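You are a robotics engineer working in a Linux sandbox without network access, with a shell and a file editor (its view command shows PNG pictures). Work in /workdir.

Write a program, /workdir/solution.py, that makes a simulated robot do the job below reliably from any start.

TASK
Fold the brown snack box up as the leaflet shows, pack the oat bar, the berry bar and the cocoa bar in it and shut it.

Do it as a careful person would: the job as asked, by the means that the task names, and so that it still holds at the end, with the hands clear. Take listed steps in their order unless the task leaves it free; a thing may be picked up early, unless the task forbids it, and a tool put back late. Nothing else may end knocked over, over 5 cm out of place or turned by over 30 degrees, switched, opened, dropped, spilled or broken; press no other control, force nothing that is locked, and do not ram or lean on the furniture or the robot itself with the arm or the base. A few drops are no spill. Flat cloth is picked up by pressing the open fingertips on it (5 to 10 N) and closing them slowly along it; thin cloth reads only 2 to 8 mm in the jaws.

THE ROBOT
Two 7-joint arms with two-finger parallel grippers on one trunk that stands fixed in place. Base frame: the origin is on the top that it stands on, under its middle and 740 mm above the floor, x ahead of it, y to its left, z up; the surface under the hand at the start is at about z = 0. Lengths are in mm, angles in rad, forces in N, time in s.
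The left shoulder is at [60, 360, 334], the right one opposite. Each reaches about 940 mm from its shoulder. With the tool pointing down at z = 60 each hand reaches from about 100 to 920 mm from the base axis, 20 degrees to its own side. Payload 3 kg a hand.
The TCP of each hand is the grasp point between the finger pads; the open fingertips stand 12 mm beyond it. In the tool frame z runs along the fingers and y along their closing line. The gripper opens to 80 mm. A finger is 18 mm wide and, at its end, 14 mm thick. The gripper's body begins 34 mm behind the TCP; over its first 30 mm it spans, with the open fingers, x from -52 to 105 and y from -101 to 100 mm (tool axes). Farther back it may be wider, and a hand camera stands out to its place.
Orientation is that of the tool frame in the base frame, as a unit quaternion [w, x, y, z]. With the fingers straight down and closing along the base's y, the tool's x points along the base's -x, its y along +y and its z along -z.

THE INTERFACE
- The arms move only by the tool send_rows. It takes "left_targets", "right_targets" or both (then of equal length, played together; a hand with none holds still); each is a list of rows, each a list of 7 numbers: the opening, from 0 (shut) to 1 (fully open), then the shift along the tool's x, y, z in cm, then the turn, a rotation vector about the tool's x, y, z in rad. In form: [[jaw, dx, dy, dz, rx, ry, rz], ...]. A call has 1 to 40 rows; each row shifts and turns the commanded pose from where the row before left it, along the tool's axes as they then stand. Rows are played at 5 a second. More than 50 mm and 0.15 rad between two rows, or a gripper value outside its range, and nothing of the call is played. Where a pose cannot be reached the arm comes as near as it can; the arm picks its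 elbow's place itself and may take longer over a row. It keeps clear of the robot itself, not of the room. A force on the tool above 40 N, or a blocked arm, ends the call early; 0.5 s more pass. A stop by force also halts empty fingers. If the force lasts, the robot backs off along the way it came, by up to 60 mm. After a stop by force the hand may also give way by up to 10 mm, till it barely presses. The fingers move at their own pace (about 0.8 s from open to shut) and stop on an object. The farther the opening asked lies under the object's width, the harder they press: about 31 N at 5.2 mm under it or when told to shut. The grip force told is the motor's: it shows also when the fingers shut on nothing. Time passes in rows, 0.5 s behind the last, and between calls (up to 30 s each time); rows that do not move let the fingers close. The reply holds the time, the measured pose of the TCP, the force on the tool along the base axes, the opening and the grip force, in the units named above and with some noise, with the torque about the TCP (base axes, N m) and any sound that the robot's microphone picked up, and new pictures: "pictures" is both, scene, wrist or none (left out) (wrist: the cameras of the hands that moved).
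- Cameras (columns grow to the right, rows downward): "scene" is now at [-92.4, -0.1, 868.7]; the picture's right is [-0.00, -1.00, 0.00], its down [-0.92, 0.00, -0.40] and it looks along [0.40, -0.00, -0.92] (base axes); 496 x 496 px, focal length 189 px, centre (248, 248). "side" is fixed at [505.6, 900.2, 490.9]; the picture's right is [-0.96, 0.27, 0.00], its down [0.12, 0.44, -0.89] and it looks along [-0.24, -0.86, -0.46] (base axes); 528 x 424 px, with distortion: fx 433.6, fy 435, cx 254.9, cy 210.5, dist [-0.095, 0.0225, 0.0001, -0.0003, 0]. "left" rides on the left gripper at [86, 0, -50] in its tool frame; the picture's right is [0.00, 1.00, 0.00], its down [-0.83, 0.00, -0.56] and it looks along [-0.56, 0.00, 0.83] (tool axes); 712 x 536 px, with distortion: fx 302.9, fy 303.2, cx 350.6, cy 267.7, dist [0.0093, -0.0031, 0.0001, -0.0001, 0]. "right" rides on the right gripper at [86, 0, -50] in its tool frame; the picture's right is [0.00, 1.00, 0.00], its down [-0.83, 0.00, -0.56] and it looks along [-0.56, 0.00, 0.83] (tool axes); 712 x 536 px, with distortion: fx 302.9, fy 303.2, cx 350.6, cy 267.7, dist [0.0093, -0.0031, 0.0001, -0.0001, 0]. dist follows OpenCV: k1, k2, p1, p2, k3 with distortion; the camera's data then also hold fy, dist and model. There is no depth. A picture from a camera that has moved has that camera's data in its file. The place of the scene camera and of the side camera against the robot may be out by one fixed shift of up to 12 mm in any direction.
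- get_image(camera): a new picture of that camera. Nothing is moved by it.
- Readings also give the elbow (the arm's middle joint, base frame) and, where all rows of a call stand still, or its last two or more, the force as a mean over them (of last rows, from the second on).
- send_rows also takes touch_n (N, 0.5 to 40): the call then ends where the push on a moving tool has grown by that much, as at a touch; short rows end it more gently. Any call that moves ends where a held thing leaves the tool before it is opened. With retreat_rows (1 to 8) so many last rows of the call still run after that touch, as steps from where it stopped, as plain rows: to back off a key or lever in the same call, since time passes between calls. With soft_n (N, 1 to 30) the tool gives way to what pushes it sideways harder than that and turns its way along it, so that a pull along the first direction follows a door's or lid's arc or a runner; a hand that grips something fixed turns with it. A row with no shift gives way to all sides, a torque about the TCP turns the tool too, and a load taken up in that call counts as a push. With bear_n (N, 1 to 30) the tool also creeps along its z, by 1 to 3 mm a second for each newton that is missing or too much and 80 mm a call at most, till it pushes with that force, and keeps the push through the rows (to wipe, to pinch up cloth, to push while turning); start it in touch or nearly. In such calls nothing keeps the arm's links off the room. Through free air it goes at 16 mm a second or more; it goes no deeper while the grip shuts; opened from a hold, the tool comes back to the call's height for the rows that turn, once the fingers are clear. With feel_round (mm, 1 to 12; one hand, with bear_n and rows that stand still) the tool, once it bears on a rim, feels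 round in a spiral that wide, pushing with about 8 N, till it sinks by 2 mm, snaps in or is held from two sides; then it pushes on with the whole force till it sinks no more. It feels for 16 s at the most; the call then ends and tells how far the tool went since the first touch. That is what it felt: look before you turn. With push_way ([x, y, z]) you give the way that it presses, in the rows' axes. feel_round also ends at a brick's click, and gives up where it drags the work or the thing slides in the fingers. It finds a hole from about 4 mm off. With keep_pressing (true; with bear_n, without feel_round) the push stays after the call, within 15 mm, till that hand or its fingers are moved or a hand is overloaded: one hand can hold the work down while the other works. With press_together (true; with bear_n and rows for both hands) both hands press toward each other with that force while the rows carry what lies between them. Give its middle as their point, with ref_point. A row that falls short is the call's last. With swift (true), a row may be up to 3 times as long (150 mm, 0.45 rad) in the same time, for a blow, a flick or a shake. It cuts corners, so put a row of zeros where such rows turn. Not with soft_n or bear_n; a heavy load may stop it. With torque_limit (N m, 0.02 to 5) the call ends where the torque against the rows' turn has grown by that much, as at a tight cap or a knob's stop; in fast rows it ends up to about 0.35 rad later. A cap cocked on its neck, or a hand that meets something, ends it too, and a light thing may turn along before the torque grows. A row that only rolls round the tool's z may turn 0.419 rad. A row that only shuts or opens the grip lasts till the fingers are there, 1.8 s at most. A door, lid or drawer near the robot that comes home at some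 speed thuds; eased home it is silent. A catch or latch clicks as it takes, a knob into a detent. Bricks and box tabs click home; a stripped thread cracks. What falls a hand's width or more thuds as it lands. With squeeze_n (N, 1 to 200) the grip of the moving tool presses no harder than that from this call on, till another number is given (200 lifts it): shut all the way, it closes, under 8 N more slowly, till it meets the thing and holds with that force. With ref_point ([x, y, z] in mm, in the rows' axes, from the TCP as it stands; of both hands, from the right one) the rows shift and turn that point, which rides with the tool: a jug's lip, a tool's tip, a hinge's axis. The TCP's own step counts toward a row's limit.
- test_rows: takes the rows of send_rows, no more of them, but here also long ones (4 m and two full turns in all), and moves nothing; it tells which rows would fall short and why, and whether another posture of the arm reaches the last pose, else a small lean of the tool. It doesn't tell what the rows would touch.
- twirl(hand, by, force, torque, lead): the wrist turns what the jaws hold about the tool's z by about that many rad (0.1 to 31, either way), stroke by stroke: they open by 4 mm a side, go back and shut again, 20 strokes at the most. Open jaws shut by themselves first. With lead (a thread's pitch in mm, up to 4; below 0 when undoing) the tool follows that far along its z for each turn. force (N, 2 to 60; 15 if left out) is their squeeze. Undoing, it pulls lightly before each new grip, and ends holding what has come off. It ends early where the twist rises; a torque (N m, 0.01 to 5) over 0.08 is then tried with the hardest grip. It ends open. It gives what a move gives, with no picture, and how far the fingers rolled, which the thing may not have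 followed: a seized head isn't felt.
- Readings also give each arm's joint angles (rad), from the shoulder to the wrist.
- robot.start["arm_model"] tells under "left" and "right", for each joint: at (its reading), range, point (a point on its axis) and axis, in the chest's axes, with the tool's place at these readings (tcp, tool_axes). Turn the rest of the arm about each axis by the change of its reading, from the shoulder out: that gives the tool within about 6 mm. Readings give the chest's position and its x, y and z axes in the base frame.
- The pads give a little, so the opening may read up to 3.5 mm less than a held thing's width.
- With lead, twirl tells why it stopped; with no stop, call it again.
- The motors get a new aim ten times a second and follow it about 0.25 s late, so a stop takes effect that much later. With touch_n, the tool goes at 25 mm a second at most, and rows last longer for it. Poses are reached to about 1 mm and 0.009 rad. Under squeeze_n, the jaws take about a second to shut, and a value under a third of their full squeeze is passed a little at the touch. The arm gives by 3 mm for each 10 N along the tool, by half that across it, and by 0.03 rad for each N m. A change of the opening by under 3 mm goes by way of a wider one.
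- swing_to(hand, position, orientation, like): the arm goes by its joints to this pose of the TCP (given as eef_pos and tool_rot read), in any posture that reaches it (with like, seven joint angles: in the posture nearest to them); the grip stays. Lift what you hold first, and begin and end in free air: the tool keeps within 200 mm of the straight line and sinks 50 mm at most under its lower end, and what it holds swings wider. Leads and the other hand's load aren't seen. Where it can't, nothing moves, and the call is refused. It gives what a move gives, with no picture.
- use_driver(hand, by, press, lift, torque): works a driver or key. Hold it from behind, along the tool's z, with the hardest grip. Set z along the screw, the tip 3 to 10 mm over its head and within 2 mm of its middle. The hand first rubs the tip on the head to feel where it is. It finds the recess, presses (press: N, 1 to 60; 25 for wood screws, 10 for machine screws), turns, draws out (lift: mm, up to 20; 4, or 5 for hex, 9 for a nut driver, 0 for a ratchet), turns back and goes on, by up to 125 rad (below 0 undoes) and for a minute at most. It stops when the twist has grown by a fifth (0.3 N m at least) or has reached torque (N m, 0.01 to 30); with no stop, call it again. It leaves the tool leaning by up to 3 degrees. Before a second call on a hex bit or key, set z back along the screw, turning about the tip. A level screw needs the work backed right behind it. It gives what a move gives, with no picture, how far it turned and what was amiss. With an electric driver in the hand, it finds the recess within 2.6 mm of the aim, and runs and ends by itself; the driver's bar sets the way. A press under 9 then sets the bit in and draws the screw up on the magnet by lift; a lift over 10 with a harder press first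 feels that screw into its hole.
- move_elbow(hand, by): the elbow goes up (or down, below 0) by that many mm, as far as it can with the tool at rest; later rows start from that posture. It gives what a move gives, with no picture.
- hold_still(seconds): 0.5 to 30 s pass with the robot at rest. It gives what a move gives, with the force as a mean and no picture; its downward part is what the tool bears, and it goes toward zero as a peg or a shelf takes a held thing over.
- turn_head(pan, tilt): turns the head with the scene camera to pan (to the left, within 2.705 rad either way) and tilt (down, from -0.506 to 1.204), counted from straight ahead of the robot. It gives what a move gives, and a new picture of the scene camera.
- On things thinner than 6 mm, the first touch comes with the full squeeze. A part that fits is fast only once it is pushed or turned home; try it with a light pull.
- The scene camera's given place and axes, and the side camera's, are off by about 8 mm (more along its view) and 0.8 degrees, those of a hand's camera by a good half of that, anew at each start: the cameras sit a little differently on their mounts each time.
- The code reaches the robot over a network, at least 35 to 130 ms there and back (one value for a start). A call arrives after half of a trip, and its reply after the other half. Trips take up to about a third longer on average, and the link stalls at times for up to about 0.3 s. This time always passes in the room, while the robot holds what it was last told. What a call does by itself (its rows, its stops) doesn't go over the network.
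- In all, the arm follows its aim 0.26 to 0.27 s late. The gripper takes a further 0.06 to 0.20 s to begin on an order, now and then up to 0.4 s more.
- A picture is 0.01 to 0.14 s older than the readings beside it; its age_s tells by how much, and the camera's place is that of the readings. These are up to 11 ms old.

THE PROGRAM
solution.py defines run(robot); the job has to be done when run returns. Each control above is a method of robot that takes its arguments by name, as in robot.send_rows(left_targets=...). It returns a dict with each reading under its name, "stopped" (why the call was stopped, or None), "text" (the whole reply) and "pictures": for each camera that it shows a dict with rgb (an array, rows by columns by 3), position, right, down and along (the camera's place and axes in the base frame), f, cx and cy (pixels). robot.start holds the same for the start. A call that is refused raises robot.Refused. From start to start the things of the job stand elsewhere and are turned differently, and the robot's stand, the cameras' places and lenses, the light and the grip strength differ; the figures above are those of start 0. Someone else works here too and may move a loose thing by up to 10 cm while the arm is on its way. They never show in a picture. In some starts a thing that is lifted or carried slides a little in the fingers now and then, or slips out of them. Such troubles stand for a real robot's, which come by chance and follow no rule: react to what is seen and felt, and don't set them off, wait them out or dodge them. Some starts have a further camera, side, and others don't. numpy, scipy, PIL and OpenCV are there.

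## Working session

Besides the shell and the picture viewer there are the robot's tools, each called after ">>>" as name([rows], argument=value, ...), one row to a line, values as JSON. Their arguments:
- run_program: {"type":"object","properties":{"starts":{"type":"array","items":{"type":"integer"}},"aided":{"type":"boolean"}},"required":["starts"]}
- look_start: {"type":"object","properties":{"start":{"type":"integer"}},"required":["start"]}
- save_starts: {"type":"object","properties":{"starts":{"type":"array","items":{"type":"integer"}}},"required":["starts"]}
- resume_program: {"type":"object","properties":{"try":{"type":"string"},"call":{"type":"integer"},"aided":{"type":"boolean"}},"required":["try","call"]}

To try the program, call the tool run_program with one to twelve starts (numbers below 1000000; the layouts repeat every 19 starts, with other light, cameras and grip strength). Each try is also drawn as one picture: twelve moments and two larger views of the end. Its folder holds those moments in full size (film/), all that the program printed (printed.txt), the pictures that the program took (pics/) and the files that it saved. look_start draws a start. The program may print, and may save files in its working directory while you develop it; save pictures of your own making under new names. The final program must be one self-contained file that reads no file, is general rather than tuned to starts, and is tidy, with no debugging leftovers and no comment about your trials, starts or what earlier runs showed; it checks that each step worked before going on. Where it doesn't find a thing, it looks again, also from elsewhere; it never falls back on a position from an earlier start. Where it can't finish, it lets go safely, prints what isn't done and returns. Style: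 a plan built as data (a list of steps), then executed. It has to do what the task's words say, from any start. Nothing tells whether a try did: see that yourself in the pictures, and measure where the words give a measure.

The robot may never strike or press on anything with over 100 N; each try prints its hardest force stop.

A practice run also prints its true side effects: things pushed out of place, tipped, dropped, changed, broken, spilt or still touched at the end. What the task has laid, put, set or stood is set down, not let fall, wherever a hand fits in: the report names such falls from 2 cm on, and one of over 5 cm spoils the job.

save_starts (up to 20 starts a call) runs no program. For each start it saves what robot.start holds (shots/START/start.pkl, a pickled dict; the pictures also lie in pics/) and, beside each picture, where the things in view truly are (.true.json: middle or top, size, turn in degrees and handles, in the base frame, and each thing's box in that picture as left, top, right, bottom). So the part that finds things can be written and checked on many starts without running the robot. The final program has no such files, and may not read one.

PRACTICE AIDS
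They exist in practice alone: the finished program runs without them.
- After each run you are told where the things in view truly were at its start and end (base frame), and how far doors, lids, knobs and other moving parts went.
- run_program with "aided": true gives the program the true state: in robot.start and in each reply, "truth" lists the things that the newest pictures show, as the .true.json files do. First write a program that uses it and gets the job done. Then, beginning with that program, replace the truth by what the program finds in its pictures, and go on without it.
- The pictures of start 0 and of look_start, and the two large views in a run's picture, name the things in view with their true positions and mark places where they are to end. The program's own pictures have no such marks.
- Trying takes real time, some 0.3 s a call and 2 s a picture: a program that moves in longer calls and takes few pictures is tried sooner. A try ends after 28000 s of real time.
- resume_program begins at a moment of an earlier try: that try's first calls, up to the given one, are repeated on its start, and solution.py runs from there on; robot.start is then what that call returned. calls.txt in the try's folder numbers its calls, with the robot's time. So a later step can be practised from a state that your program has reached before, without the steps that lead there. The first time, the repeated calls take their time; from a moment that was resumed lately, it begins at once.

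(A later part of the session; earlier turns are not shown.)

>>> run_program(starts=[120,121,122,123,124,125,126,128,129,130,131,132], aided=false)

```text
start 120: the program ran to its end; ended at 1186 s after 731 calls; force stops 1, the hardest at 46 N; side effects: none; picture: runs/114_start120/film.png
truly, at the start (base frame, mm): brown snack box middle [120.0, -201.0, 2.0], turned -176.0 degrees; oat bar middle [157.0, 238.0, 10.0], turned -24.0 degrees; brown snack box inside top [120.0, -203.0, 3.0], turned -176.0 degrees; berry bar middle [320.0, 275.0, 10.0], turned -8.0 degrees; cocoa bar middle [426.0, -661.0, 10.0], turned -60.0 degrees; charging chart middle [711.0, -200.0, 133.0], turned 90.0 degrees; leaflet middle [388.0, -236.0, 133.0], turned -83.0 degrees; brown snack box left lid wing middle [237.0, -421.0, 2.0], turned to 0.0 degrees (shut 90.0, open 0.0); battery pack middle [450.0, 120.0, 13.0], turned -168.0 degrees; brown snack box left back ear middle [238.0, -307.0, 2.0], turned to 0.0 degrees (shut 90.0, open 0.0); brown snack box lid flap middle [144.0, -531.0, 2.0], turned to 0.0 degrees (shut 90.0, open 0.0); brown snack box lid middle [137.0, -426.0, 2.0], turned to 0.0 degrees (shut 90.0, open 0.0)
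truly, at the end (base frame, mm): brown snack box middle [163.0, 45.0, 2.0], turned 180.0 degrees; oat bar middle [166.0, -21.0, 13.0], turned 180.0 degrees; brown snack box inside top [163.0, 43.0, 3.0], turned 180.0 degrees; berry bar middle [165.0, 19.0, 13.0], turned -180.0 degrees; cocoa bar middle [165.0, 83.0, 13.0], turned -1.0 degrees; leaflet middle [389.0, -234.0, 133.0], turned -83.0 degrees; espresso lid middle [166.0, 731.0, 7.0], turned -59.0 degrees
truly, parts that move: brown snack box left lid wing turns from 90 (shut) to 0 (open) degrees: 0 at the start, 0 to 158.2 on the way, 93.4 at the end; brown snack box left back ear turns from 90 (shut) to 0 (open) degrees: 0 at the start, -10.4 to 156.4 on the way, 89.4 at the end; brown snack box lid flap turns from 90 (shut) to 0 (open) degrees: 0 at the start, 0 to 109.1 on the way, 86.9 at the end; brown snack box lid turns from 90 (shut) to 0 (open) degrees: 0 at the start, -1.9 to 92.7 on the way, 92.7 at the end; brown snack box left side turns from 90 (shut) to 0 (open) degrees: 0 at the start, 0 to 139.5 on the way, 89.6 at the end; brown snack box back wall turns from 90 (shut) to 0 (open) degrees: -0 at the start, -0.4 to 90.5 on the way, 87.3 at the end; brown snack box left front ear turns from 90 (shut) to 0 (open) degrees: -0 at the start, -10.4 to 166.5 on the way, 89.6 at the end; brown snack box front wall turns from 90 (shut) to 0 (open) degrees: -0 at the start, -0.1 to 90.6 on the way, 89.4 at the end

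start 121: the program ran to its end; ended at 1148 s after 708 calls; force stops 0; side effects: none; picture: runs/114_start121/film.png
truly, at the start (base frame, mm): brown snack box middle [89.0, -167.0, 2.0], turned 177.0 degrees; oat bar middle [234.0, 219.0, 10.0], turned -88.0 degrees; brown snack box inside top [89.0, -169.0, 3.0], turned 177.0 degrees; berry bar middle [334.0, 353.0, 10.0], turned 170.0 degrees; cocoa bar middle [393.0, -564.0, 10.0], turned -126.0 degrees; charging chart middle [761.0, -150.0, 133.0], turned 90.0 degrees; battery pack middle [500.0, 170.0, 13.0], turned -168.0 degrees; leaflet middle [405.0, -145.0, 133.0], turned -94.0 degrees; battery pack middle [960.0, 160.0, 28.0], turned 90.0 degrees; brown snack box left lid wing middle [177.0, -400.0, 2.0], turned to 0.0 degrees (shut 90.0, open 0.0)
truly, at the end (base frame, mm): brown snack box middle [188.0, 41.0, 2.0], turned 180.0 degrees; oat bar middle [191.0, -22.0, 13.0], turned 180.0 degrees; brown snack box inside top [188.0, 39.0, 3.0], turned 180.0 degrees; berry bar middle [190.0, 15.0, 13.0], turned 180.0 degrees; cocoa bar middle [185.0, 76.0, 13.0], turned 0.0 degrees; leaflet middle [407.0, -145.0, 133.0], turned -95.0 degrees
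truly, parts that move: brown snack box left lid wing turns from 90 (shut) to 0 (open) degrees: 0 at the start, 0 to 156.2 on the way, 92.2 at the end; brown snack box left back ear turns from 90 (shut) to 0 (open) degrees: 0 at the start, -10.3 to 155.7 on the way, 89.4 at the end; brown snack box left side turns from 90 (shut) to 0 (open) degrees: 0 at the start, 0 to 139.5 on the way, 89.3 at the end; brown snack box lid turns from 90 (shut) to 0 (open) degrees: 0 at the start, -1.9 to 92.3 on the way, 92.3 at the end; brown snack box left front ear turns from 90 (shut) to 0 (open) degrees: -0 at the start, -10.4 to 156.5 on the way, 89.6 at the end; brown snack box front wall turns from 90 (shut) to 0 (open) degrees: -0 at the start, -0 to 90.6 on the way, 89.4 at the end; brown snack box wall top turns from 90 (shut) to 0 (open) degrees: -0 at the start, -0.3 to 97.8 on the way, 86 at the end; brown snack box inner wall turns from 90 (shut) to 0 (open) degrees: 0 at the start, 0 to 108.2 on the way, 93.1 at the end

start 122: the program ran to its end; ended at 1087 s after 687 calls; force stops 1, the hardest at 40 N; side effects: none; picture: runs/114_start122/film.png
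truly, at the start (base frame, mm): brown snack box middle [180.0, -28.0, 2.0], turned -177.0 degrees; oat bar middle [522.0, 417.0, 10.0], turned -24.0 degrees; brown snack box inside top [180.0, -30.0, 3.0], turned -177.0 degrees; berry bar middle [302.0, 453.0, 10.0], turned 119.0 degrees; cocoa bar middle [377.0, -563.0, 10.0], turned -75.0 degrees; charging chart middle [761.0, -50.0, 133.0], turned 90.0 degrees; battery pack middle [500.0, 270.0, 13.0], turned -168.0 degrees; leaflet middle [415.0, -79.0, 133.0], turned -89.0 degrees; brown snack box left back ear middle [297.0, -136.0, 2.0], turned to 0.0 degrees (shut 90.0, open 0.0); brown snack box left side middle [290.0, -22.0, 2.0], turned to 0.0 degrees (shut 90.0, open 0.0); brown snack box left lid wing middle [294.0, -251.0, 2.0], turned to 0.0 degrees (shut 90.0, open 0.0)
truly, at the end (base frame, mm): brown snack box middle [210.0, 45.0, 2.0], turned -180.0 degrees; oat bar middle [214.0, -21.0, 13.0], turned 1.0 degrees; brown snack box inside top [210.0, 43.0, 3.0], turned -180.0 degrees; berry bar middle [205.0, 16.0, 13.0], turned 1.0 degrees; cocoa bar middle [212.0, 79.0, 13.0], turned 0.0 degrees; leaflet middle [414.0, -79.0, 133.0], turned -89.0 degrees
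truly, parts that move: brown snack box left back ear turns from 90 (shut) to 0 (open) degrees: 0 at the start, -10.9 to 156.5 on the way, 89.4 at the end; brown snack box left side turns from 90 (shut) to 0 (open) degrees: 0 at the start, 0 to 139.7 on the way, 89.7 at the end; brown snack box left lid wing turns from 90 (shut) to 0 (open) degrees: 0 at the start, 0 to 159.3 on the way, 94.1 at the end; brown snack box lid flap turns from 90 (shut) to 0 (open) degrees: 0 at the start, 0 to 108.7 on the way, 86.6 at the end; brown snack box lid turns from 90 (shut) to 0 (open) degrees: 0 at the start, -1.8 to 93 on the way, 93 at the end; brown snack box left front ear turns from 90 (shut) to 0 (open) degrees: -0 at the start, -10.9 to 154.9 on the way, 89.6 at the end; brown snack box back wall turns from 90 (shut) to 0 (open) degrees: -0 at the start, -0.1 to 90.5 on the way, 87.3 at the end; brown snack box front wall turns from 90 (shut) to 0 (open) degrees: -0 at the start, -0.3 to 90.6 on the way, 89.4 at the end

start 123: the program ran to its end; ended at 1110 s after 676 calls; force stops 0; side effects: none; picture: runs/114_start123/film.png
truly, at the start (base frame, mm): brown snack box middle [210.0, -82.0, 2.0], turned -180.0 degrees; oat bar middle [459.0, 350.0, 10.0], turned -89.0 degrees; brown snack box inside top [210.0, -84.0, 3.0], turned -180.0 degrees; berry bar middle [221.0, 282.0, 10.0], turned 43.0 degrees; cocoa bar middle [351.0, -557.0, 10.0], turned -51.0 degrees; leaflet middle [450.0, -187.0, 133.0], turned -89.0 degrees; battery pack middle [500.0, 170.0, 13.0], turned -168.0 degrees; brown snack box left back ear middle [320.0, -196.0, 2.0], turned to 0.0 degrees (shut 90.0, open 0.0); brown snack box left lid wing middle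 [311.0, -310.0, 2.0], turned to 0.0 degrees (shut 90.0, open 0.0); charging chart middle [761.0, -150.0, 133.0], turned 90.0 degrees; brown snack box left side middle [320.0, -82.0, 2.0], turned to 0.0 degrees (shut 90.0, open 0.0); brown snack box lid middle [210.0, -307.0, 2.0], turned to 0.0 degrees (shut 90.0, open 0.0); brown snack box back wall middle [210.0, -197.0, 2.0], turned to -0.0 degrees (shut 90.0, open 0.0); brown snack box lid flap middle [211.0, -413.0, 2.0], turned to 0.0 degrees (shut 90.0, open 0.0)
truly, at the end (base frame, mm): brown snack box middle [242.0, 40.0, 2.0], turned -180.0 degrees; oat bar middle [242.0, -23.0, 13.0], turned -180.0 degrees; brown snack box inside top [242.0, 38.0, 3.0], turned -180.0 degrees; berry bar middle [239.0, 14.0, 13.0], turned 0.0 degrees; cocoa bar middle [242.0, 75.0, 13.0], turned 0.0 degrees; leaflet middle [451.0, -187.0, 133.0], turned -88.0 degrees; espresso lid middle [114.0, 682.0, 7.0], turned 27.0 degrees
truly, parts that move: brown snack box left back ear turns from 90 (shut) to 0 (open) degrees: 0 at the start, -11.2 to 157.2 on the way, 89.4 at the end; brown snack box left lid wing turns from 90 (shut) to 0 (open) degrees: 0 at the start, 0 to 157.3 on the way, 92.9 at the end; brown snack box left side turns from 90 (shut) to 0 (open) degrees: 0 at the start, 0 to 139.9 on the way, 89.7 at the end; brown snack box lid turns from 90 (shut) to 0 (open) degrees: 0 at the start, -1.9 to 92.4 on the way, 92.4 at the end; brown snack box back wall turns from 90 (shut) to 0 (open) degrees: -0 at the start, -0.1 to 90.5 on the way, 87.3 at the end; brown snack box lid flap turns from 90 (shut) to 0 (open) degrees: 0 at the start, 0 to 106.9 on the way, 87.1 at the end; brown snack box right lid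 wing turns from 90 (shut) to 0 (open) degrees: 0 at the start, 0 to 153.5 on the way, 90.8 at the end; brown snack box left front ear turns from 90 (shut) to 0 (open) degrees: -0 at the start, -11.2 to 154.8 on the way, 89.6 at the end

start 124: the program ran to its end; ended at 1222 s after 775 calls; force stops 0; side effects: none; picture: runs/114_start124/film.png
truly, at the start (base frame, mm): brown snack box middle [217.0, 30.0, 2.0], turned -166.0 degrees; oat bar middle [255.0, 363.0, 10.0], turned 72.0 degrees; brown snack box inside top [218.0, 28.0, 3.0], turned -166.0 degrees; berry bar middle [217.0, 560.0, 10.0], turned 34.0 degrees; cocoa bar middle [477.0, -320.0, 10.0], turned -60.0 degrees; leaflet middle [462.0, 45.0, 133.0], turned -83.0 degrees; battery pack middle [500.0, 370.0, 13.0], turned -168.0 degrees; brown snack box left back ear middle [351.0, -55.0, 2.0], turned to 0.0 degrees (shut 90.0, open 0.0); brown snack box left side middle [324.0, 56.0, 2.0], turned to 0.0 degrees (shut 90.0, open 0.0); charging chart middle [761.0, 50.0, 133.0], turned 90.0 degrees; brown snack box left lid wing middle [369.0, -168.0, 2.0], turned to 0.0 degrees (shut 90.0, open 0.0); brown snack box left front ear middle [296.0, 170.0, 2.0], turned to -0.0 degrees (shut 90.0, open 0.0); brown snack box back wall middle [245.0, -82.0, 2.0], turned to -0.0 degrees (shut 90.0, open 0.0); brown snack box lid middle [271.0, -189.0, 2.0], turned to 0.0 degrees (shut 90.0, open 0.0)
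truly, at the end (base frame, mm): brown snack box middle [238.0, 42.0, 2.0], turned 180.0 degrees; oat bar middle [237.0, -23.0, 13.0], turned -1.0 degrees; brown snack box inside top [238.0, 40.0, 3.0], turned 180.0 degrees; berry bar middle [238.0, 16.0, 13.0], turned 0.0 degrees; cocoa bar middle [235.0, 77.0, 13.0], turned 0.0 degrees
truly, parts that move: brown snack box left back ear turns from 90 (shut) to 0 (open) degrees: 0 at the start, -11.8 to 155.9 on the way, 89.4 at the end; brown snack box left side turns from 90 (shut) to 0 (open) degrees: 0 at the start, 0 to 140.1 on the way, 89.2 at the end; brown snack box left lid wing turns from 90 (shut) to 0 (open) degrees: 0 at the start, 0 to 157.8 on the way, 93.2 at the end; brown snack box left front ear turns from 90 (shut) to 0 (open) degrees: -0 at the start, -11.8 to 163.7 on the way, 89.6 at the end; brown snack box back wall turns from 90 (shut) to 0 (open) degrees: -0 at the start, -0.2 to 90.5 on the way, 87.3 at the end; brown snack box lid turns from 90 (shut) to 0 (open) degrees: 0 at the start, -2 to 92.8 on the way, 92.8 at the end; brown snack box lid flap turns from 90 (shut) to 0 (open) degrees: 0 at the start, 0 to 105.7 on the way, 86.8 at the end; brown snack box right lid wing turns from 90 (shut) to 0 (open) degrees: 0 at the start, 0 to 155.1 on the way, 91.8 at the end

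start 125: the simulator could not run this start; take another

start 126: the program ran to its end; ended at 1063 s after 674 calls; force stops 0; side effects: none; picture: runs/114_start126/film.png
truly, at the start (base frame, mm): brown snack box middle [181.0, -109.0, 2.0], turned 155.0 degrees; oat bar middle [337.0, 218.0, 10.0], turned -174.0 degrees; brown snack box inside top [181.0, -110.0, 3.0], turned 155.0 degrees; berry bar middle [489.0, 379.0, 10.0], turned 145.0 degrees; cocoa bar middle [535.0, -484.0, 10.0], turned 95.0 degrees; leaflet middle [493.0, -141.0, 133.0], turned -95.0 degrees; charging chart middle [761.0, -100.0, 133.0], turned 90.0 degrees; battery pack middle [500.0, 220.0, 13.0], turned -168.0 degrees; battery pack middle [960.0, 210.0, 28.0], turned 90.0 degrees; brown snack box left side middle [282.0, -154.0, 2.0], turned to 0.0 degrees (shut 90.0, open 0.0); brown snack box left front ear middle [330.0, -48.0, 2.0], turned to -0.0 degrees (shut 90.0, open 0.0); battery pack middle [960.0, -410.0, 28.0], turned 90.0 degrees
truly, at the end (base frame, mm): brown snack box middle [276.0, 44.0, 2.0], turned -180.0 degrees; oat bar middle [276.0, -22.0, 13.0], turned -180.0 degrees; brown snack box inside top [276.0, 42.0, 3.0], turned -180.0 degrees; berry bar middle [272.0, 16.0, 13.0], turned -180.0 degrees; leaflet middle [492.0, -140.0, 133.0], turned -94.0 degrees
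truly, parts that move: brown snack box left side turns from 90 (shut) to 0 (open) degrees: 0 at the start, 0 to 140.2 on the way, 89.7 at the end; brown snack box left front ear turns from 90 (shut) to 0 (open) degrees: -0 at the start, -11.9 to 155.1 on the way, 89.6 at the end; brown snack box left lid wing turns from 90 (shut) to 0 (open) degrees: 0 at the start, 0 to 159.9 on the way, 94.6 at the end; brown snack box left back ear turns from 90 (shut) to 0 (open) degrees: 0 at the start, -11.9 to 156.6 on the way, 89.4 at the end; brown snack box lid turns from 90 (shut) to 0 (open) degrees: 0 at the start, -1.9 to 93.2 on the way, 93.2 at the end; brown snack box back wall turns from 90 (shut) to 0 (open) degrees: -0 at the start, -0.5 to 90.5 on the way, 87.4 at the end; brown snack box front wall turns from 90 (shut) to 0 (open) degrees: -0 at the start, -0.1 to 90.6 on the way, 89.4 at the end; brown snack box wall top turns from 90 (shut) to 0 (open) degrees: -0 at the start, -0.3 to 97.3 on the way, 84.4 at the end

start 128: the program ran to its end; ended at 1240 s after 768 calls; force stops 2, the hardest at 40 N; side effects: none; picture: runs/114_start128/film.png
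truly, at the start (base frame, mm): brown snack box middle [56.0, 173.0, 2.0], turned 179.0 degrees; oat bar middle [236.0, 418.0, 10.0], turned 35.0 degrees; brown snack box inside top [56.0, 171.0, 3.0], turned 179.0 degrees; berry bar middle [380.0, 563.0, 10.0], turned -178.0 degrees; cocoa bar middle [337.0, -258.0, 10.0], turned -166.0 degrees; leaflet middle [434.0, 100.0, 133.0], turned -92.0 degrees; charging chart middle [711.0, 100.0, 133.0], turned 90.0 degrees; battery pack middle [450.0, 420.0, 13.0], turned -168.0 degrees
truly, at the end (base frame, mm): brown snack box middle [222.0, 45.0, 2.0], turned -179.0 degrees; oat bar middle [220.0, -21.0, 13.0], turned 1.0 degrees; brown snack box inside top [222.0, 43.0, 3.0], turned -179.0 degrees; berry bar middle [221.0, 16.0, 13.0], turned -179.0 degrees; battery pack middle [450.0, 420.0, 13.0], turned -168.0 degrees
truly, parts that move: brown snack box left back ear turns from 90 (shut) to 0 (open) degrees: 0 at the start, -10.6 to 157.4 on the way, 89.4 at the end; brown snack box left side turns from 90 (shut) to 0 (open) degrees: 0 at the start, 0 to 139.6 on the way, 89.2 at the end; brown snack box left lid wing turns from 90 (shut) to 0 (open) degrees: 0 at the start, -0.1 to 158.1 on the way, 93.5 at the end; brown snack box left front ear turns from 90 (shut) to 0 (open) degrees: -0 at the start, -10.6 to 157.2 on the way, 89.6 at the end; brown snack box back wall turns from 90 (shut) to 0 (open) degrees: -0 at the start, -0.3 to 90.5 on the way, 87.3 at the end; brown snack box lid turns from 90 (shut) to 0 (open) degrees: 0 at the start, -2 to 92.3 on the way, 92.3 at the end; brown snack box lid flap turns from 90 (shut) to 0 (open) degrees: 0 at the start, 0 to 107.9 on the way, 87.2 at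 the end; brown snack box right lid wing turns from 90 (shut) to 0 (open) degrees: 0 at the start, 0 to 153.2 on the way, 90.9 at the end

start 129: the program ran to its end; ended at 1248 s after 734 calls; force stops 1, the hardest at 40 N; side effects: none; picture: runs/114_start129/film.png
truly, at the start (base frame, mm): brown snack box middle [100.0, 163.0, 2.0], turned -172.0 degrees; oat bar middle [273.0, 382.0, 10.0], turned 169.0 degrees; brown snack box inside top [100.0, 161.0, 3.0], turned -172.0 degrees; berry bar middle [458.0, 561.0, 10.0], turned 162.0 degrees; cocoa bar middle [313.0, -249.0, 10.0], turned 32.0 degrees; charging chart middle [711.0, 100.0, 133.0], turned 90.0 degrees; leaflet middle [430.0, 77.0, 133.0], turned -93.0 degrees; battery pack middle [450.0, 420.0, 13.0], turned -168.0 degrees; brown snack box left front ear middle [192.0, 294.0, 2.0], turned to -0.0 degrees (shut 90.0, open 0.0); brown snack box inner wall middle [76.0, 330.0, 2.0], turned to 0.0 degrees (shut 90.0, open 0.0)
truly, at the end (base frame, mm): brown snack box middle [220.0, 42.0, 2.0], turned -180.0 degrees; oat bar middle [218.0, -23.0, 13.0], turned -180.0 degrees; brown snack box inside top [220.0, 40.0, 3.0], turned -180.0 degrees; berry bar middle [219.0, 14.0, 13.0], turned 1.0 degrees; battery pack middle [450.0, 420.0, 13.0], turned -168.0 degrees
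truly, parts that move: brown snack box left front ear turns from 90 (shut) to 0 (open) degrees: -0 at the start, -12.4 to 168 on the way, 89.6 at the end; brown snack box inner wall turns from 90 (shut) to 0 (open) degrees: 0 at the start, 0 to 109.4 on the way, 93.2 at the end; brown snack box left back ear turns from 90 (shut) to 0 (open) degrees: 0 at the start, -12.4 to 155.6 on the way, 89.4 at the end; brown snack box left lid wing turns from 90 (shut) to 0 (open) degrees: 0 at the start, -0.1 to 160.8 on the way, 95 at the end; brown snack box left side turns from 90 (shut) to 0 (open) degrees: 0 at the start, 0 to 140.4 on the way, 89.2 at the end; brown snack box back wall turns from 90 (shut) to 0 (open) degrees: -0 at the start, -0.1 to 90.5 on the way, 87.3 at the end; brown snack box lid turns from 90 (shut) to 0 (open) degrees: 0 at the start, -1.8 to 92.5 on the way, 92.5 at the end; brown snack box front wall turns from 90 (shut) to 0 (open) degrees: -0 at the start, -0.1 to 90.6 on the way, 89.4 at the end

start 130: the program ran to its end; ended at 1375 s after 875 calls; force stops 2, the hardest at 40 N; side effects: none; picture: runs/114_start130/film.png
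truly, at the start (base frame, mm): brown snack box middle [43.0, 179.0, 2.0], turned 160.0 degrees; oat bar middle [280.0, 367.0, 10.0], turned 89.0 degrees; brown snack box inside top [43.0, 178.0, 3.0], turned 160.0 degrees; berry bar middle [333.0, 580.0, 10.0], turned -128.0 degrees; cocoa bar middle [455.0, -292.0, 10.0], turned -162.0 degrees; charging chart middle [711.0, 100.0, 133.0], turned 90.0 degrees; battery pack middle [450.0, 420.0, 13.0], turned -168.0 degrees; leaflet middle [366.0, 21.0, 133.0], turned -87.0 degrees
truly, at the end (base frame, mm): brown snack box middle [152.0, 41.0, 2.0], turned -180.0 degrees; oat bar middle [153.0, -24.0, 13.0], turned 1.0 degrees; brown snack box inside top [152.0, 39.0, 3.0], turned -180.0 degrees; berry bar middle [154.0, 15.0, 13.0], turned -180.0 degrees; cocoa bar middle [151.0, 79.0, 13.0], turned 1.0 degrees; battery pack middle [450.0, 420.0, 13.0], turned -168.0 degrees
truly, parts that move: brown snack box left side turns from 90 (shut) to 0 (open) degrees: 0 at the start, -0.1 to 138.5 on the way, 89.4 at the end; brown snack box left back ear turns from 90 (shut) to 0 (open) degrees: 0 at the start, -8.3 to 154.3 on the way, 89.4 at the end; brown snack box left front ear turns from 90 (shut) to 0 (open) degrees: -0 at the start, -8.4 to 156.3 on the way, 89.6 at the end; brown snack box left lid wing turns from 90 (shut) to 0 (open) degrees: 0 at the start, 0 to 157.6 on the way, 93.1 at the end; brown snack box back wall turns from 90 (shut) to 0 (open) degrees: -0 at the start, -0.2 to 90.5 on the way, 87.3 at the end; brown snack box right side turns from 90 (shut) to 0 (open) degrees: 0 at the start, 0 to 140.4 on the way, 89.4 at the end; brown snack box right back ear turns from 90 (shut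) to 0 (open) degrees: 0 at the start, -39.6 to 154.6 on the way, 89.4 at the end; brown snack box front wall turns from 90 (shut) to 0 (open) degrees: -0 at the start, -0.2 to 90.6 on the way, 89.4 at the end

start 131: the program ran to its end; ended at 1206 s after 731 calls; force stops 0; side effects: none; picture: runs/114_start131/film.png
truly, at the start (base frame, mm): brown snack box middle [126.0, -176.0, 2.0], turned -156.0 degrees; oat bar middle [363.0, 330.0, 10.0], turned -176.0 degrees; brown snack box inside top [126.0, -178.0, 3.0], turned -156.0 degrees; berry bar middle [510.0, 294.0, 10.0], turned 3.0 degrees; cocoa bar middle [325.0, -330.0, 13.0], turned 108.0 degrees; leaflet middle [503.0, -212.0, 133.0], turned -86.0 degrees; battery pack middle [500.0, 170.0, 13.0], turned -168.0 degrees; brown snack box left lid wing middle [311.0, -344.0, 2.0], turned to -0.0 degrees (shut 90.0, open 0.0); charging chart middle [761.0, -150.0, 133.0], turned 90.0 degrees; brown snack box lid flap middle [261.0, -478.0, 2.0], turned to 0.0 degrees (shut 90.0, open 0.0); brown snack box left back ear middle [273.0, -236.0, 2.0], turned to 0.0 degrees (shut 90.0, open 0.0); brown snack box lid middle [218.0, -382.0, 2.0], turned to 0.0 degrees (shut 90.0, open 0.0); battery pack middle [960.0, 160.0, 28.0], turned 90.0 degrees
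truly, at the end (base frame, mm): brown snack box middle [290.0, 44.0, 2.0], turned -180.0 degrees; oat bar middle [289.0, -18.0, 13.0], turned -180.0 degrees; brown snack box inside top [290.0, 43.0, 3.0], turned -180.0 degrees; berry bar middle [290.0, 18.0, 13.0], turned 0.0 degrees; cocoa bar middle [291.0, 80.0, 13.0], turned -180.0 degrees; leaflet middle [505.0, -212.0, 133.0], turned -86.0 degrees
truly, parts that move: brown snack box left lid wing turns from 90 (shut) to 0 (open) degrees: -0 at the start, -0 to 158.7 on the way, 93.8 at the end; brown snack box lid flap turns from 90 (shut) to 0 (open) degrees: 0 at the start, 0 to 107.1 on the way, 87.4 at the end; brown snack box left back ear turns from 90 (shut) to 0 (open) degrees: 0 at the start, -12.1 to 157.4 on the way, 89.4 at the end; brown snack box lid turns from 90 (shut) to 0 (open) degrees: 0 at the start, -1.8 to 92 on the way, 92 at the end; brown snack box back wall turns from 90 (shut) to 0 (open) degrees: -0 at the start, -0.2 to 90.5 on the way, 87.3 at the end; brown snack box right lid wing turns from 90 (shut) to 0 (open) degrees: 0 at the start, 0 to 153.4 on the way, 90.6 at the end; brown snack box left side turns from 90 (shut) to 0 (open) degrees: 0 at the start, 0 to 140.3 on the way, 89.7 at the end; brown snack box left front ear turns from 90 (shut) to 0 (open) degrees: 0 at the start, -12.1 to 156.5 on the way, 89.6 at the end

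start 132: the program ran to its end; ended at 1032 s after 651 calls; force stops 0; side effects: none; picture: runs/114_start132/film.png
truly, at the start (base frame, mm): brown snack box middle [229.0, -226.0, 2.0], turned -170.0 degrees; oat bar middle [322.0, 287.0, 10.0], turned -15.0 degrees; brown snack box inside top [230.0, -227.0, 3.0], turned -170.0 degrees; berry bar middle [162.0, 143.0, 10.0], turned -146.0 degrees; cocoa bar middle [504.0, -467.0, 10.0], turned -179.0 degrees; leaflet middle [514.0, -160.0, 133.0], turned -90.0 degrees; brown snack box left lid wing middle [368.0, -433.0, 2.0], turned to 0.0 degrees (shut 90.0, open 0.0); brown snack box left back ear middle [358.0, -320.0, 2.0], turned to 0.0 degrees (shut 90.0, open 0.0); battery pack middle [500.0, 170.0, 13.0], turned -168.0 degrees; brown snack box left side middle [338.0, -207.0, 2.0], turned to 0.0 degrees (shut 90.0, open 0.0); brown snack box left front ear middle [317.0, -91.0, 2.0], turned to -0.0 degrees (shut 90.0, open 0.0); brown snack box lid middle [268.0, -448.0, 2.0], turned to 0.0 degrees (shut 90.0, open 0.0); brown snack box back wall middle [249.0, -339.0, 2.0], turned to -0.0 degrees (shut 90.0, open 0.0); brown snack box lid flap middle [287.0, -551.0, 2.0], turned to 0.0 degrees (shut 90.0, open 0.0); charging chart middle [761.0, -150.0, 133.0], turned 90.0 degrees; brown snack box inner wall middle [200.0, -60.0, 2.0], turned to 0.0 degrees (shut 90.0, open 0.0)
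truly, at the end (base frame, mm): brown snack box middle [314.0, 40.0, 2.0], turned 180.0 degrees; oat bar middle [313.0, -28.0, 13.0], turned 0.0 degrees; brown snack box inside top [314.0, 38.0, 3.0], turned 180.0 degrees; berry bar middle [312.0, 12.0, 13.0], turned -180.0 degrees; leaflet middle [516.0, -160.0, 133.0], turned -91.0 degrees; espresso lid middle [114.0, 682.0, 7.0], turned 27.0 degrees
truly, parts that move: brown snack box left lid wing turns from 90 (shut) to 0 (open) degrees: 0 at the start, 0 to 159.1 on the way, 94.2 at the end; brown snack box left back ear turns from 90 (shut) to 0 (open) degrees: 0 at the start, -12.2 to 155 on the way, 89.4 at the end; brown snack box left side turns from 90 (shut) to 0 (open) degrees: 0 at the start, 0 to 140.4 on the way, 89.5 at the end; brown snack box left front ear turns from 90 (shut) to 0 (open) degrees: -0 at the start, -12.2 to 158.4 on the way, 89.6 at the end; brown snack box lid turns from 90 (shut) to 0 (open) degrees: 0 at the start, -1.8 to 92.4 on the way, 92.4 at the end; brown snack box back wall turns from 90 (shut) to 0 (open) degrees: -0 at the start, -0 to 90.5 on the way, 87.3 at the end; brown snack box lid flap turns from 90 (shut) to 0 (open) degrees: 0 at the start, 0 to 109.1 on the way, 87.1 at the end; brown snack box inner wall turns from 90 (shut) to 0 (open) degrees: 0 at the start, 0 to 108.2 on the way, 94.1 at the end
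```

```bash
cd /workdir; for d in runs/114_start*; do echo "== $d: printed: [$(cat $d/printed.txt 2>/dev/null)]"; done; ls runs/114_start120 runs/114_start120/film runs/114_start125 2>&1 | head -50; head -5 runs/114_start120/calls.txt
```

```text
== runs/114_start120: printed: []
== runs/114_start121: printed: []
== runs/114_start122: printed: []
== runs/114_start123: printed: []
== runs/114_start124: printed: []
== runs/114_start126: printed: []
== runs/114_start128: printed: []
== runs/114_start129: printed: []
== runs/114_start130: printed: []
== runs/114_start131: printed: []
== runs/114_start132: printed: []
ls: cannot access 'runs/114_start125': No such file or directory
runs/114_start120:
calls.txt
film
film.png
pics
printed.txt
solution.py

runs/114_start120/film:
00_0s.png
01_61s.png
02_164s.png
03_297s.png
04_473s.png
05_614s.png
06_759s.png
07_950s.png
08_1016s.png
09_1074s.png
10_1162s.png
11_1186s.png
1 0.8 s send_rows
2 1.8 s send_rows
3 3.9 s swing_to
4 5.8 s swing_to
5 7.5 s swing_to
```

View /workdir/runs/114_start126/film.png

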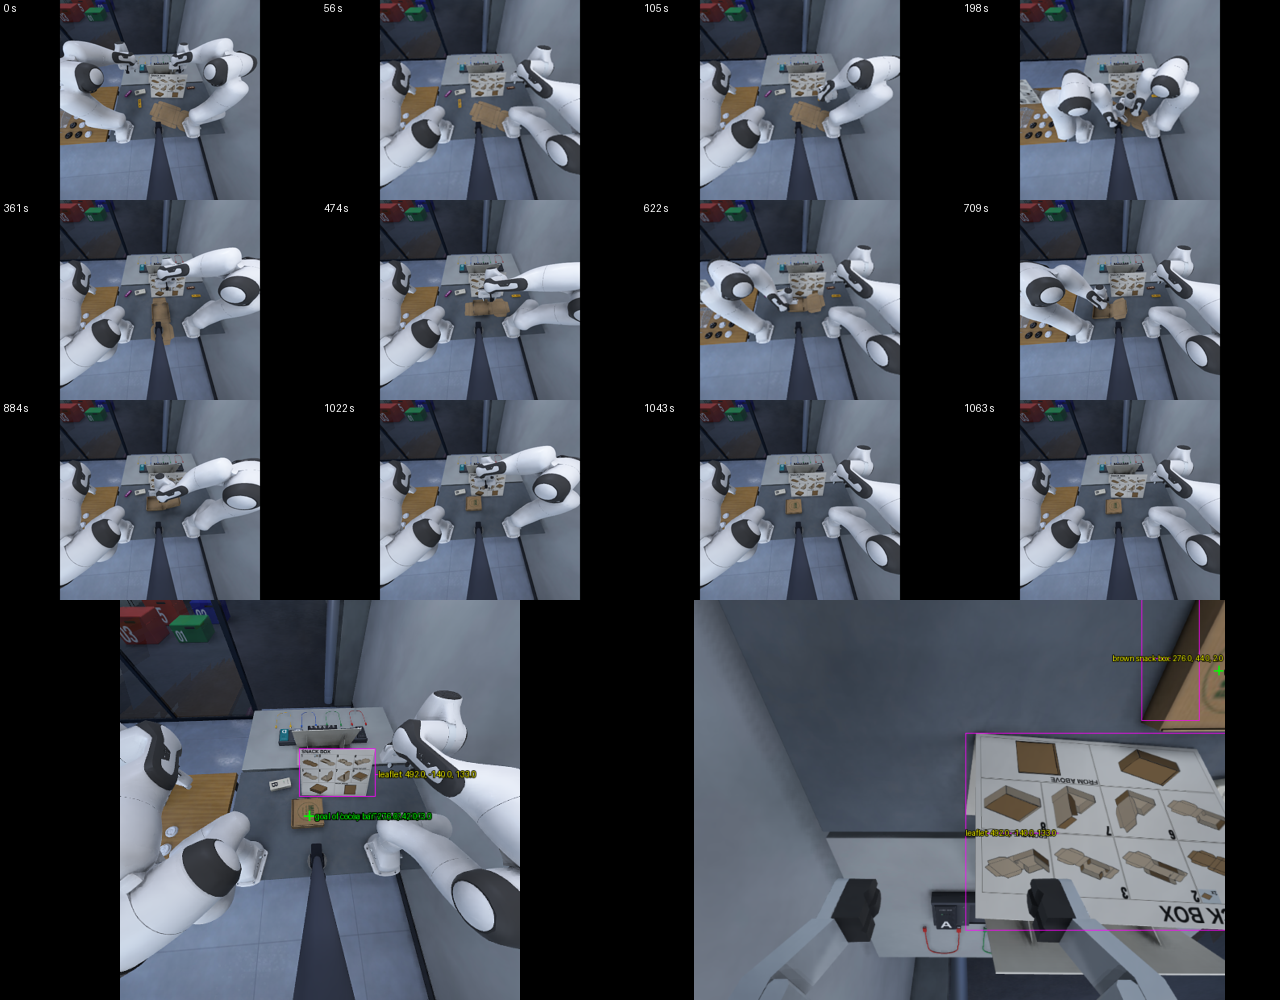

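```bash
cd /workdir; ls runs/114_start126/pics | grep png | tail -32 | tr '\n' ' '; echo; ls runs/114_start126/pics | wc -l; tail -120 runs/114_start126/calls.txt | grep -n "get_image\|hold_still" 
```

```text
598_right.png 600_scene.png 601_left.png 602_right.png 605_left.png 615_left.png 616_scene.png 628_left.png 630_scene.png 631_left.png 632_right.png 635_right.png 645_right.png 646_scene.png 653_right.png 658_left.png 659_right.png 665_left.png 666_right.png 667_scene.png 687_right.png 688_scene.png 698_left.png 699_scene.png 701_scene.png 702_left.png 703_right.png 706_scene.png 707_left.png 717_scene.png 718_left.png 719_right.png 
274
1:554 897.1 s get_image
2:555 897.2 s get_image
3:556 897.4 s get_image
6:559 903.4 s get_image
16:569 916.4 s get_image
17:570 916.6 s get_image
29:582 933.9 s get_image
31:584 937.4 s get_image
32:585 937.5 s get_image
33:586 937.7 s get_image
36:589 943.9 s get_image
46:599 958.9 s get_image
47:600 959.0 s get_image
54:607 969.3 s get_image
59:612 978.1 s get_image
60:613 978.2 s get_image
66:619 992.5 s get_image
67:620 992.6 s get_image
68:621 994.5 s get_image
84:637 1015.0 s hold_still
88:641 1021.4 s get_image
89:642 1021.6 s get_image
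99:652 1039.8 s get_image
100:653 1040.0 s get_image
102:655 1043.3 s get_image
103:656 1043.5 s get_image
104:657 1043.6 s get_image
107:660 1048.2 s get_image
108:661 1048.4 s get_image
118:671 1063.0 s get_image
119:672 1063.2 s get_image
120:673 1063.3 s get_image
```

```bash
cd /workdir; cat > endv.py <<'E'
import sys,glob,os,cv2,numpy as np
tiles=[]
for d in sorted(glob.glob(f'runs/{sys.argv[1]}_start*')):
    calls=[l.split() for l in open(d+'/calls.txt')]
    imgs=[int(c[0]) for c in calls if c[3]=='get_image']
    pics=sorted(glob.glob(d+'/pics/*.png'),key=lambda f:int(os.path.basename(f).split('_')[0]))
    pics=pics[-len(imgs):]
    hs=max(int(c[0]) for c in calls if c[3]=='hold_still')
    before=[k for k,n in enumerate(imgs) if n<hs]
    # last single picture before shutting = check of the third bar
    single=[k for k in before if imgs[k]-1 not in imgs and imgs[k]+1 not in imgs]
    for k in (single[-1],before[-1]+1):
        im=cv2.resize(cv2.imread(pics[k]),(320,241),interpolation=cv2.INTER_AREA)
        cv2.putText(im,d.split('start')[1],(4,18),0,0.6,(0,255,255),2)
        tiles.append(im)
while len(tiles)%6: tiles.append(tiles[0]*0)
cv2.imwrite(f'pics/end{sys.argv[1]}.png',np.vstack([np.hstack(tiles[i:i+6]) for i in range(0,len(tiles),6)]))
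E
python endv.py 114
```

```text
(no output)
```

View /workdir/pics/end114.png

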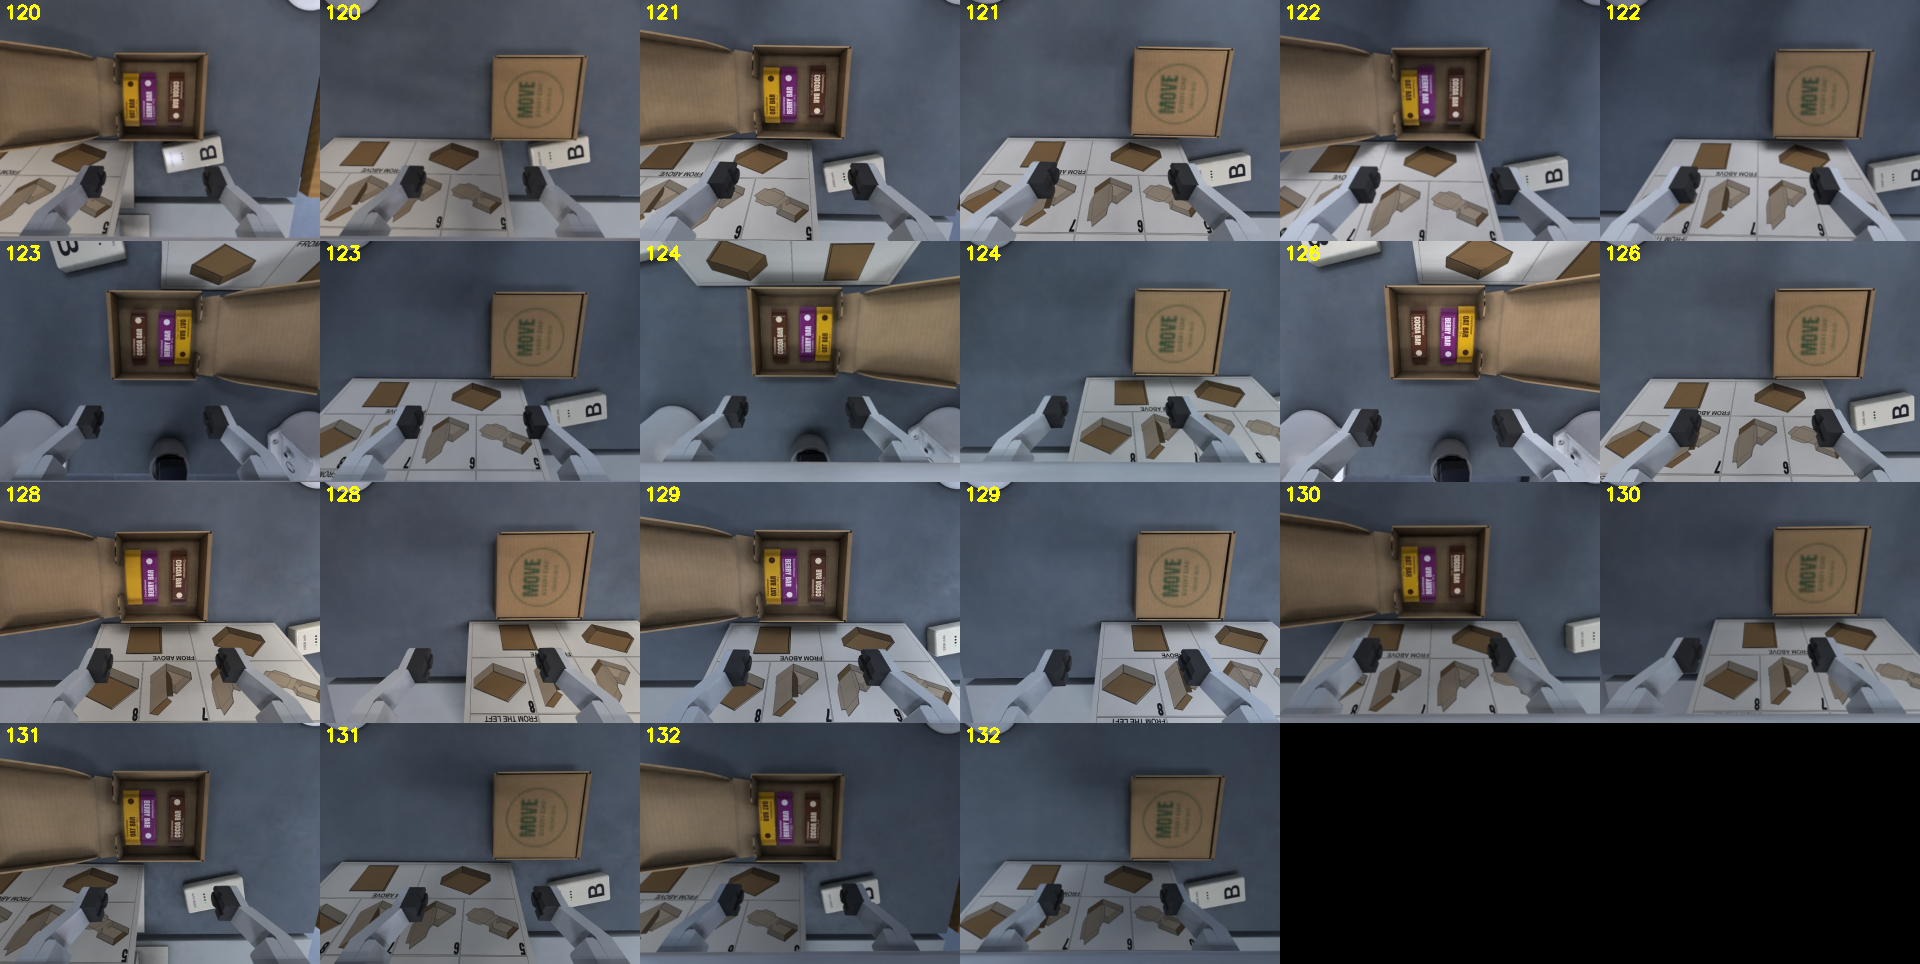

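```bash
cd /workdir; awk '{print $4}' runs/114_start128/calls.txt | sort | uniq -c; awk 'NF>4' runs/114_start1*/calls.txt | head -20; cat > mg.py <<'E'
import sys,glob,os,cv2,numpy as np
d='runs/'+sys.argv[1]; a,b=int(sys.argv[2]),int(sys.argv[3]); kinds=sys.argv[4].split(',') if len(sys.argv)>4 else ['left','right']
calls=[l.split() for l in open(d+'/calls.txt')]
imgs=[(int(c[0]),c[1]) for c in calls if c[3]=='get_image']
pics=sorted(glob.glob(d+'/pics/*.png'),key=lambda f:int(os.path.basename(f).split('_')[0]))[-len(imgs):]
tiles=[]
for (n,t),f in zip(imgs,pics):
    k=f.split('_')[-1][:-4]
    if a<=n<=b and k in kinds:
        im=cv2.imread(f)
        if k=='scene': im=im[130:370,88:408]
        im=cv2.resize(im,(256,192),interpolation=cv2.INTER_AREA)
        cv2.putText(im,f'{n} {k[0]} {t}',(4,16),0,0.5,(0,255,255),1)
        tiles.append(im)
c=7
while len(tiles)%c: tiles.append(tiles[0]*0)
cv2.imwrite('pics/m.png',np.vstack([np.hstack(tiles[i:i+c]) for i in range(0,len(tiles),c)])); print(len(tiles))
E
python mg.py 114_start128 40 175
```

```text
    157 get_image
     13 hold_still
    415 send_rows
    183 swing_to
28
```

View /workdir/pics/m.png

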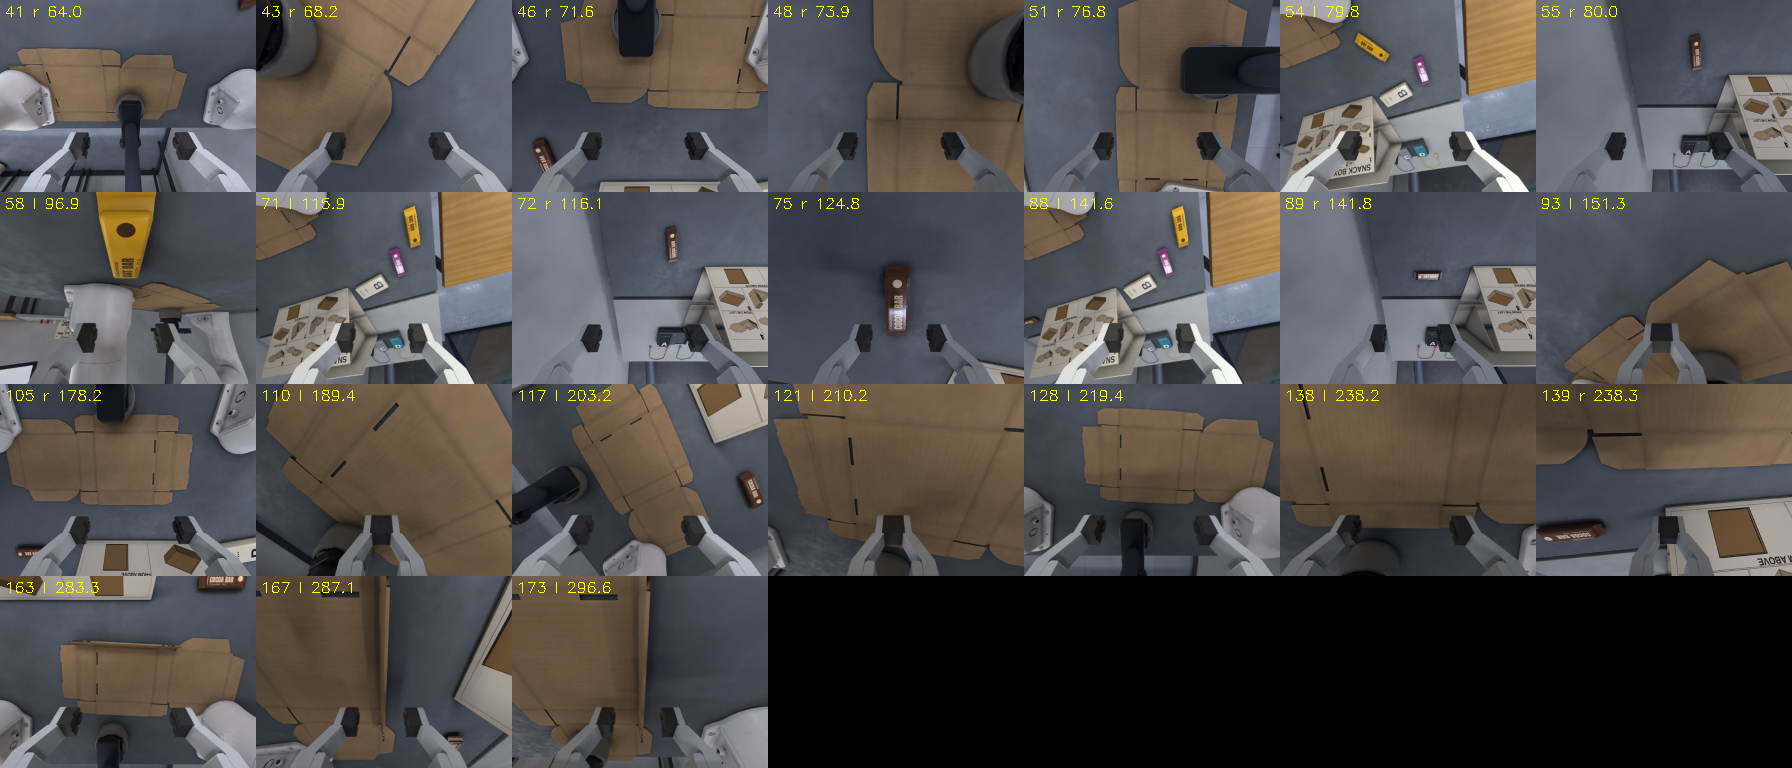

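```bash
cd /workdir; python mg.py 114_start128 560 690
```

```text
28
```

View /workdir/pics/m.png

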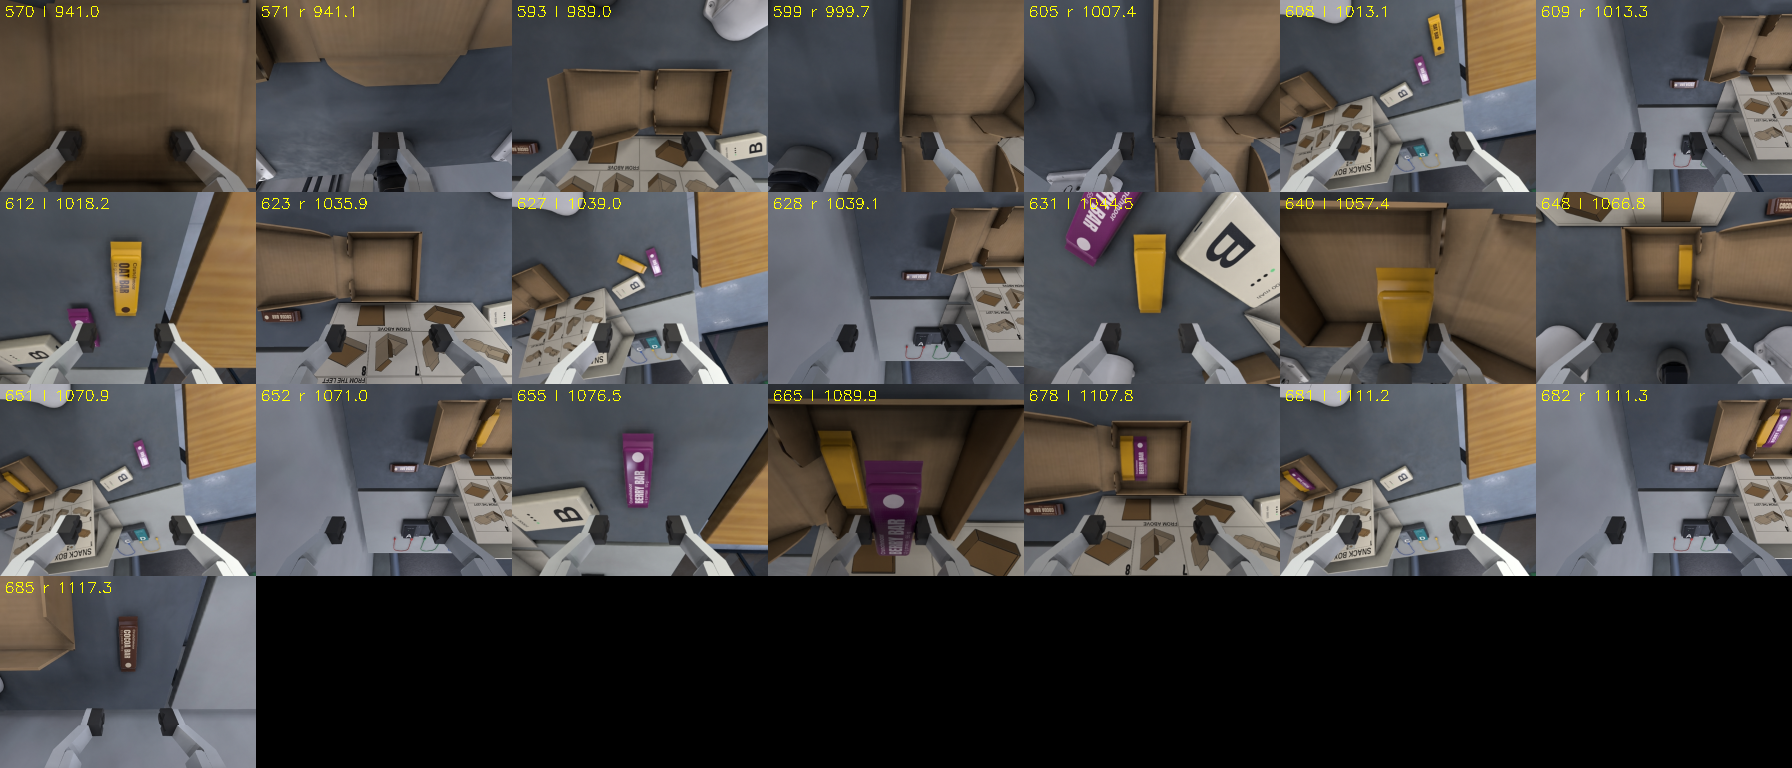

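```bash
cd /workdir; python mg.py 114_start130 50 480
```

```text
70
```

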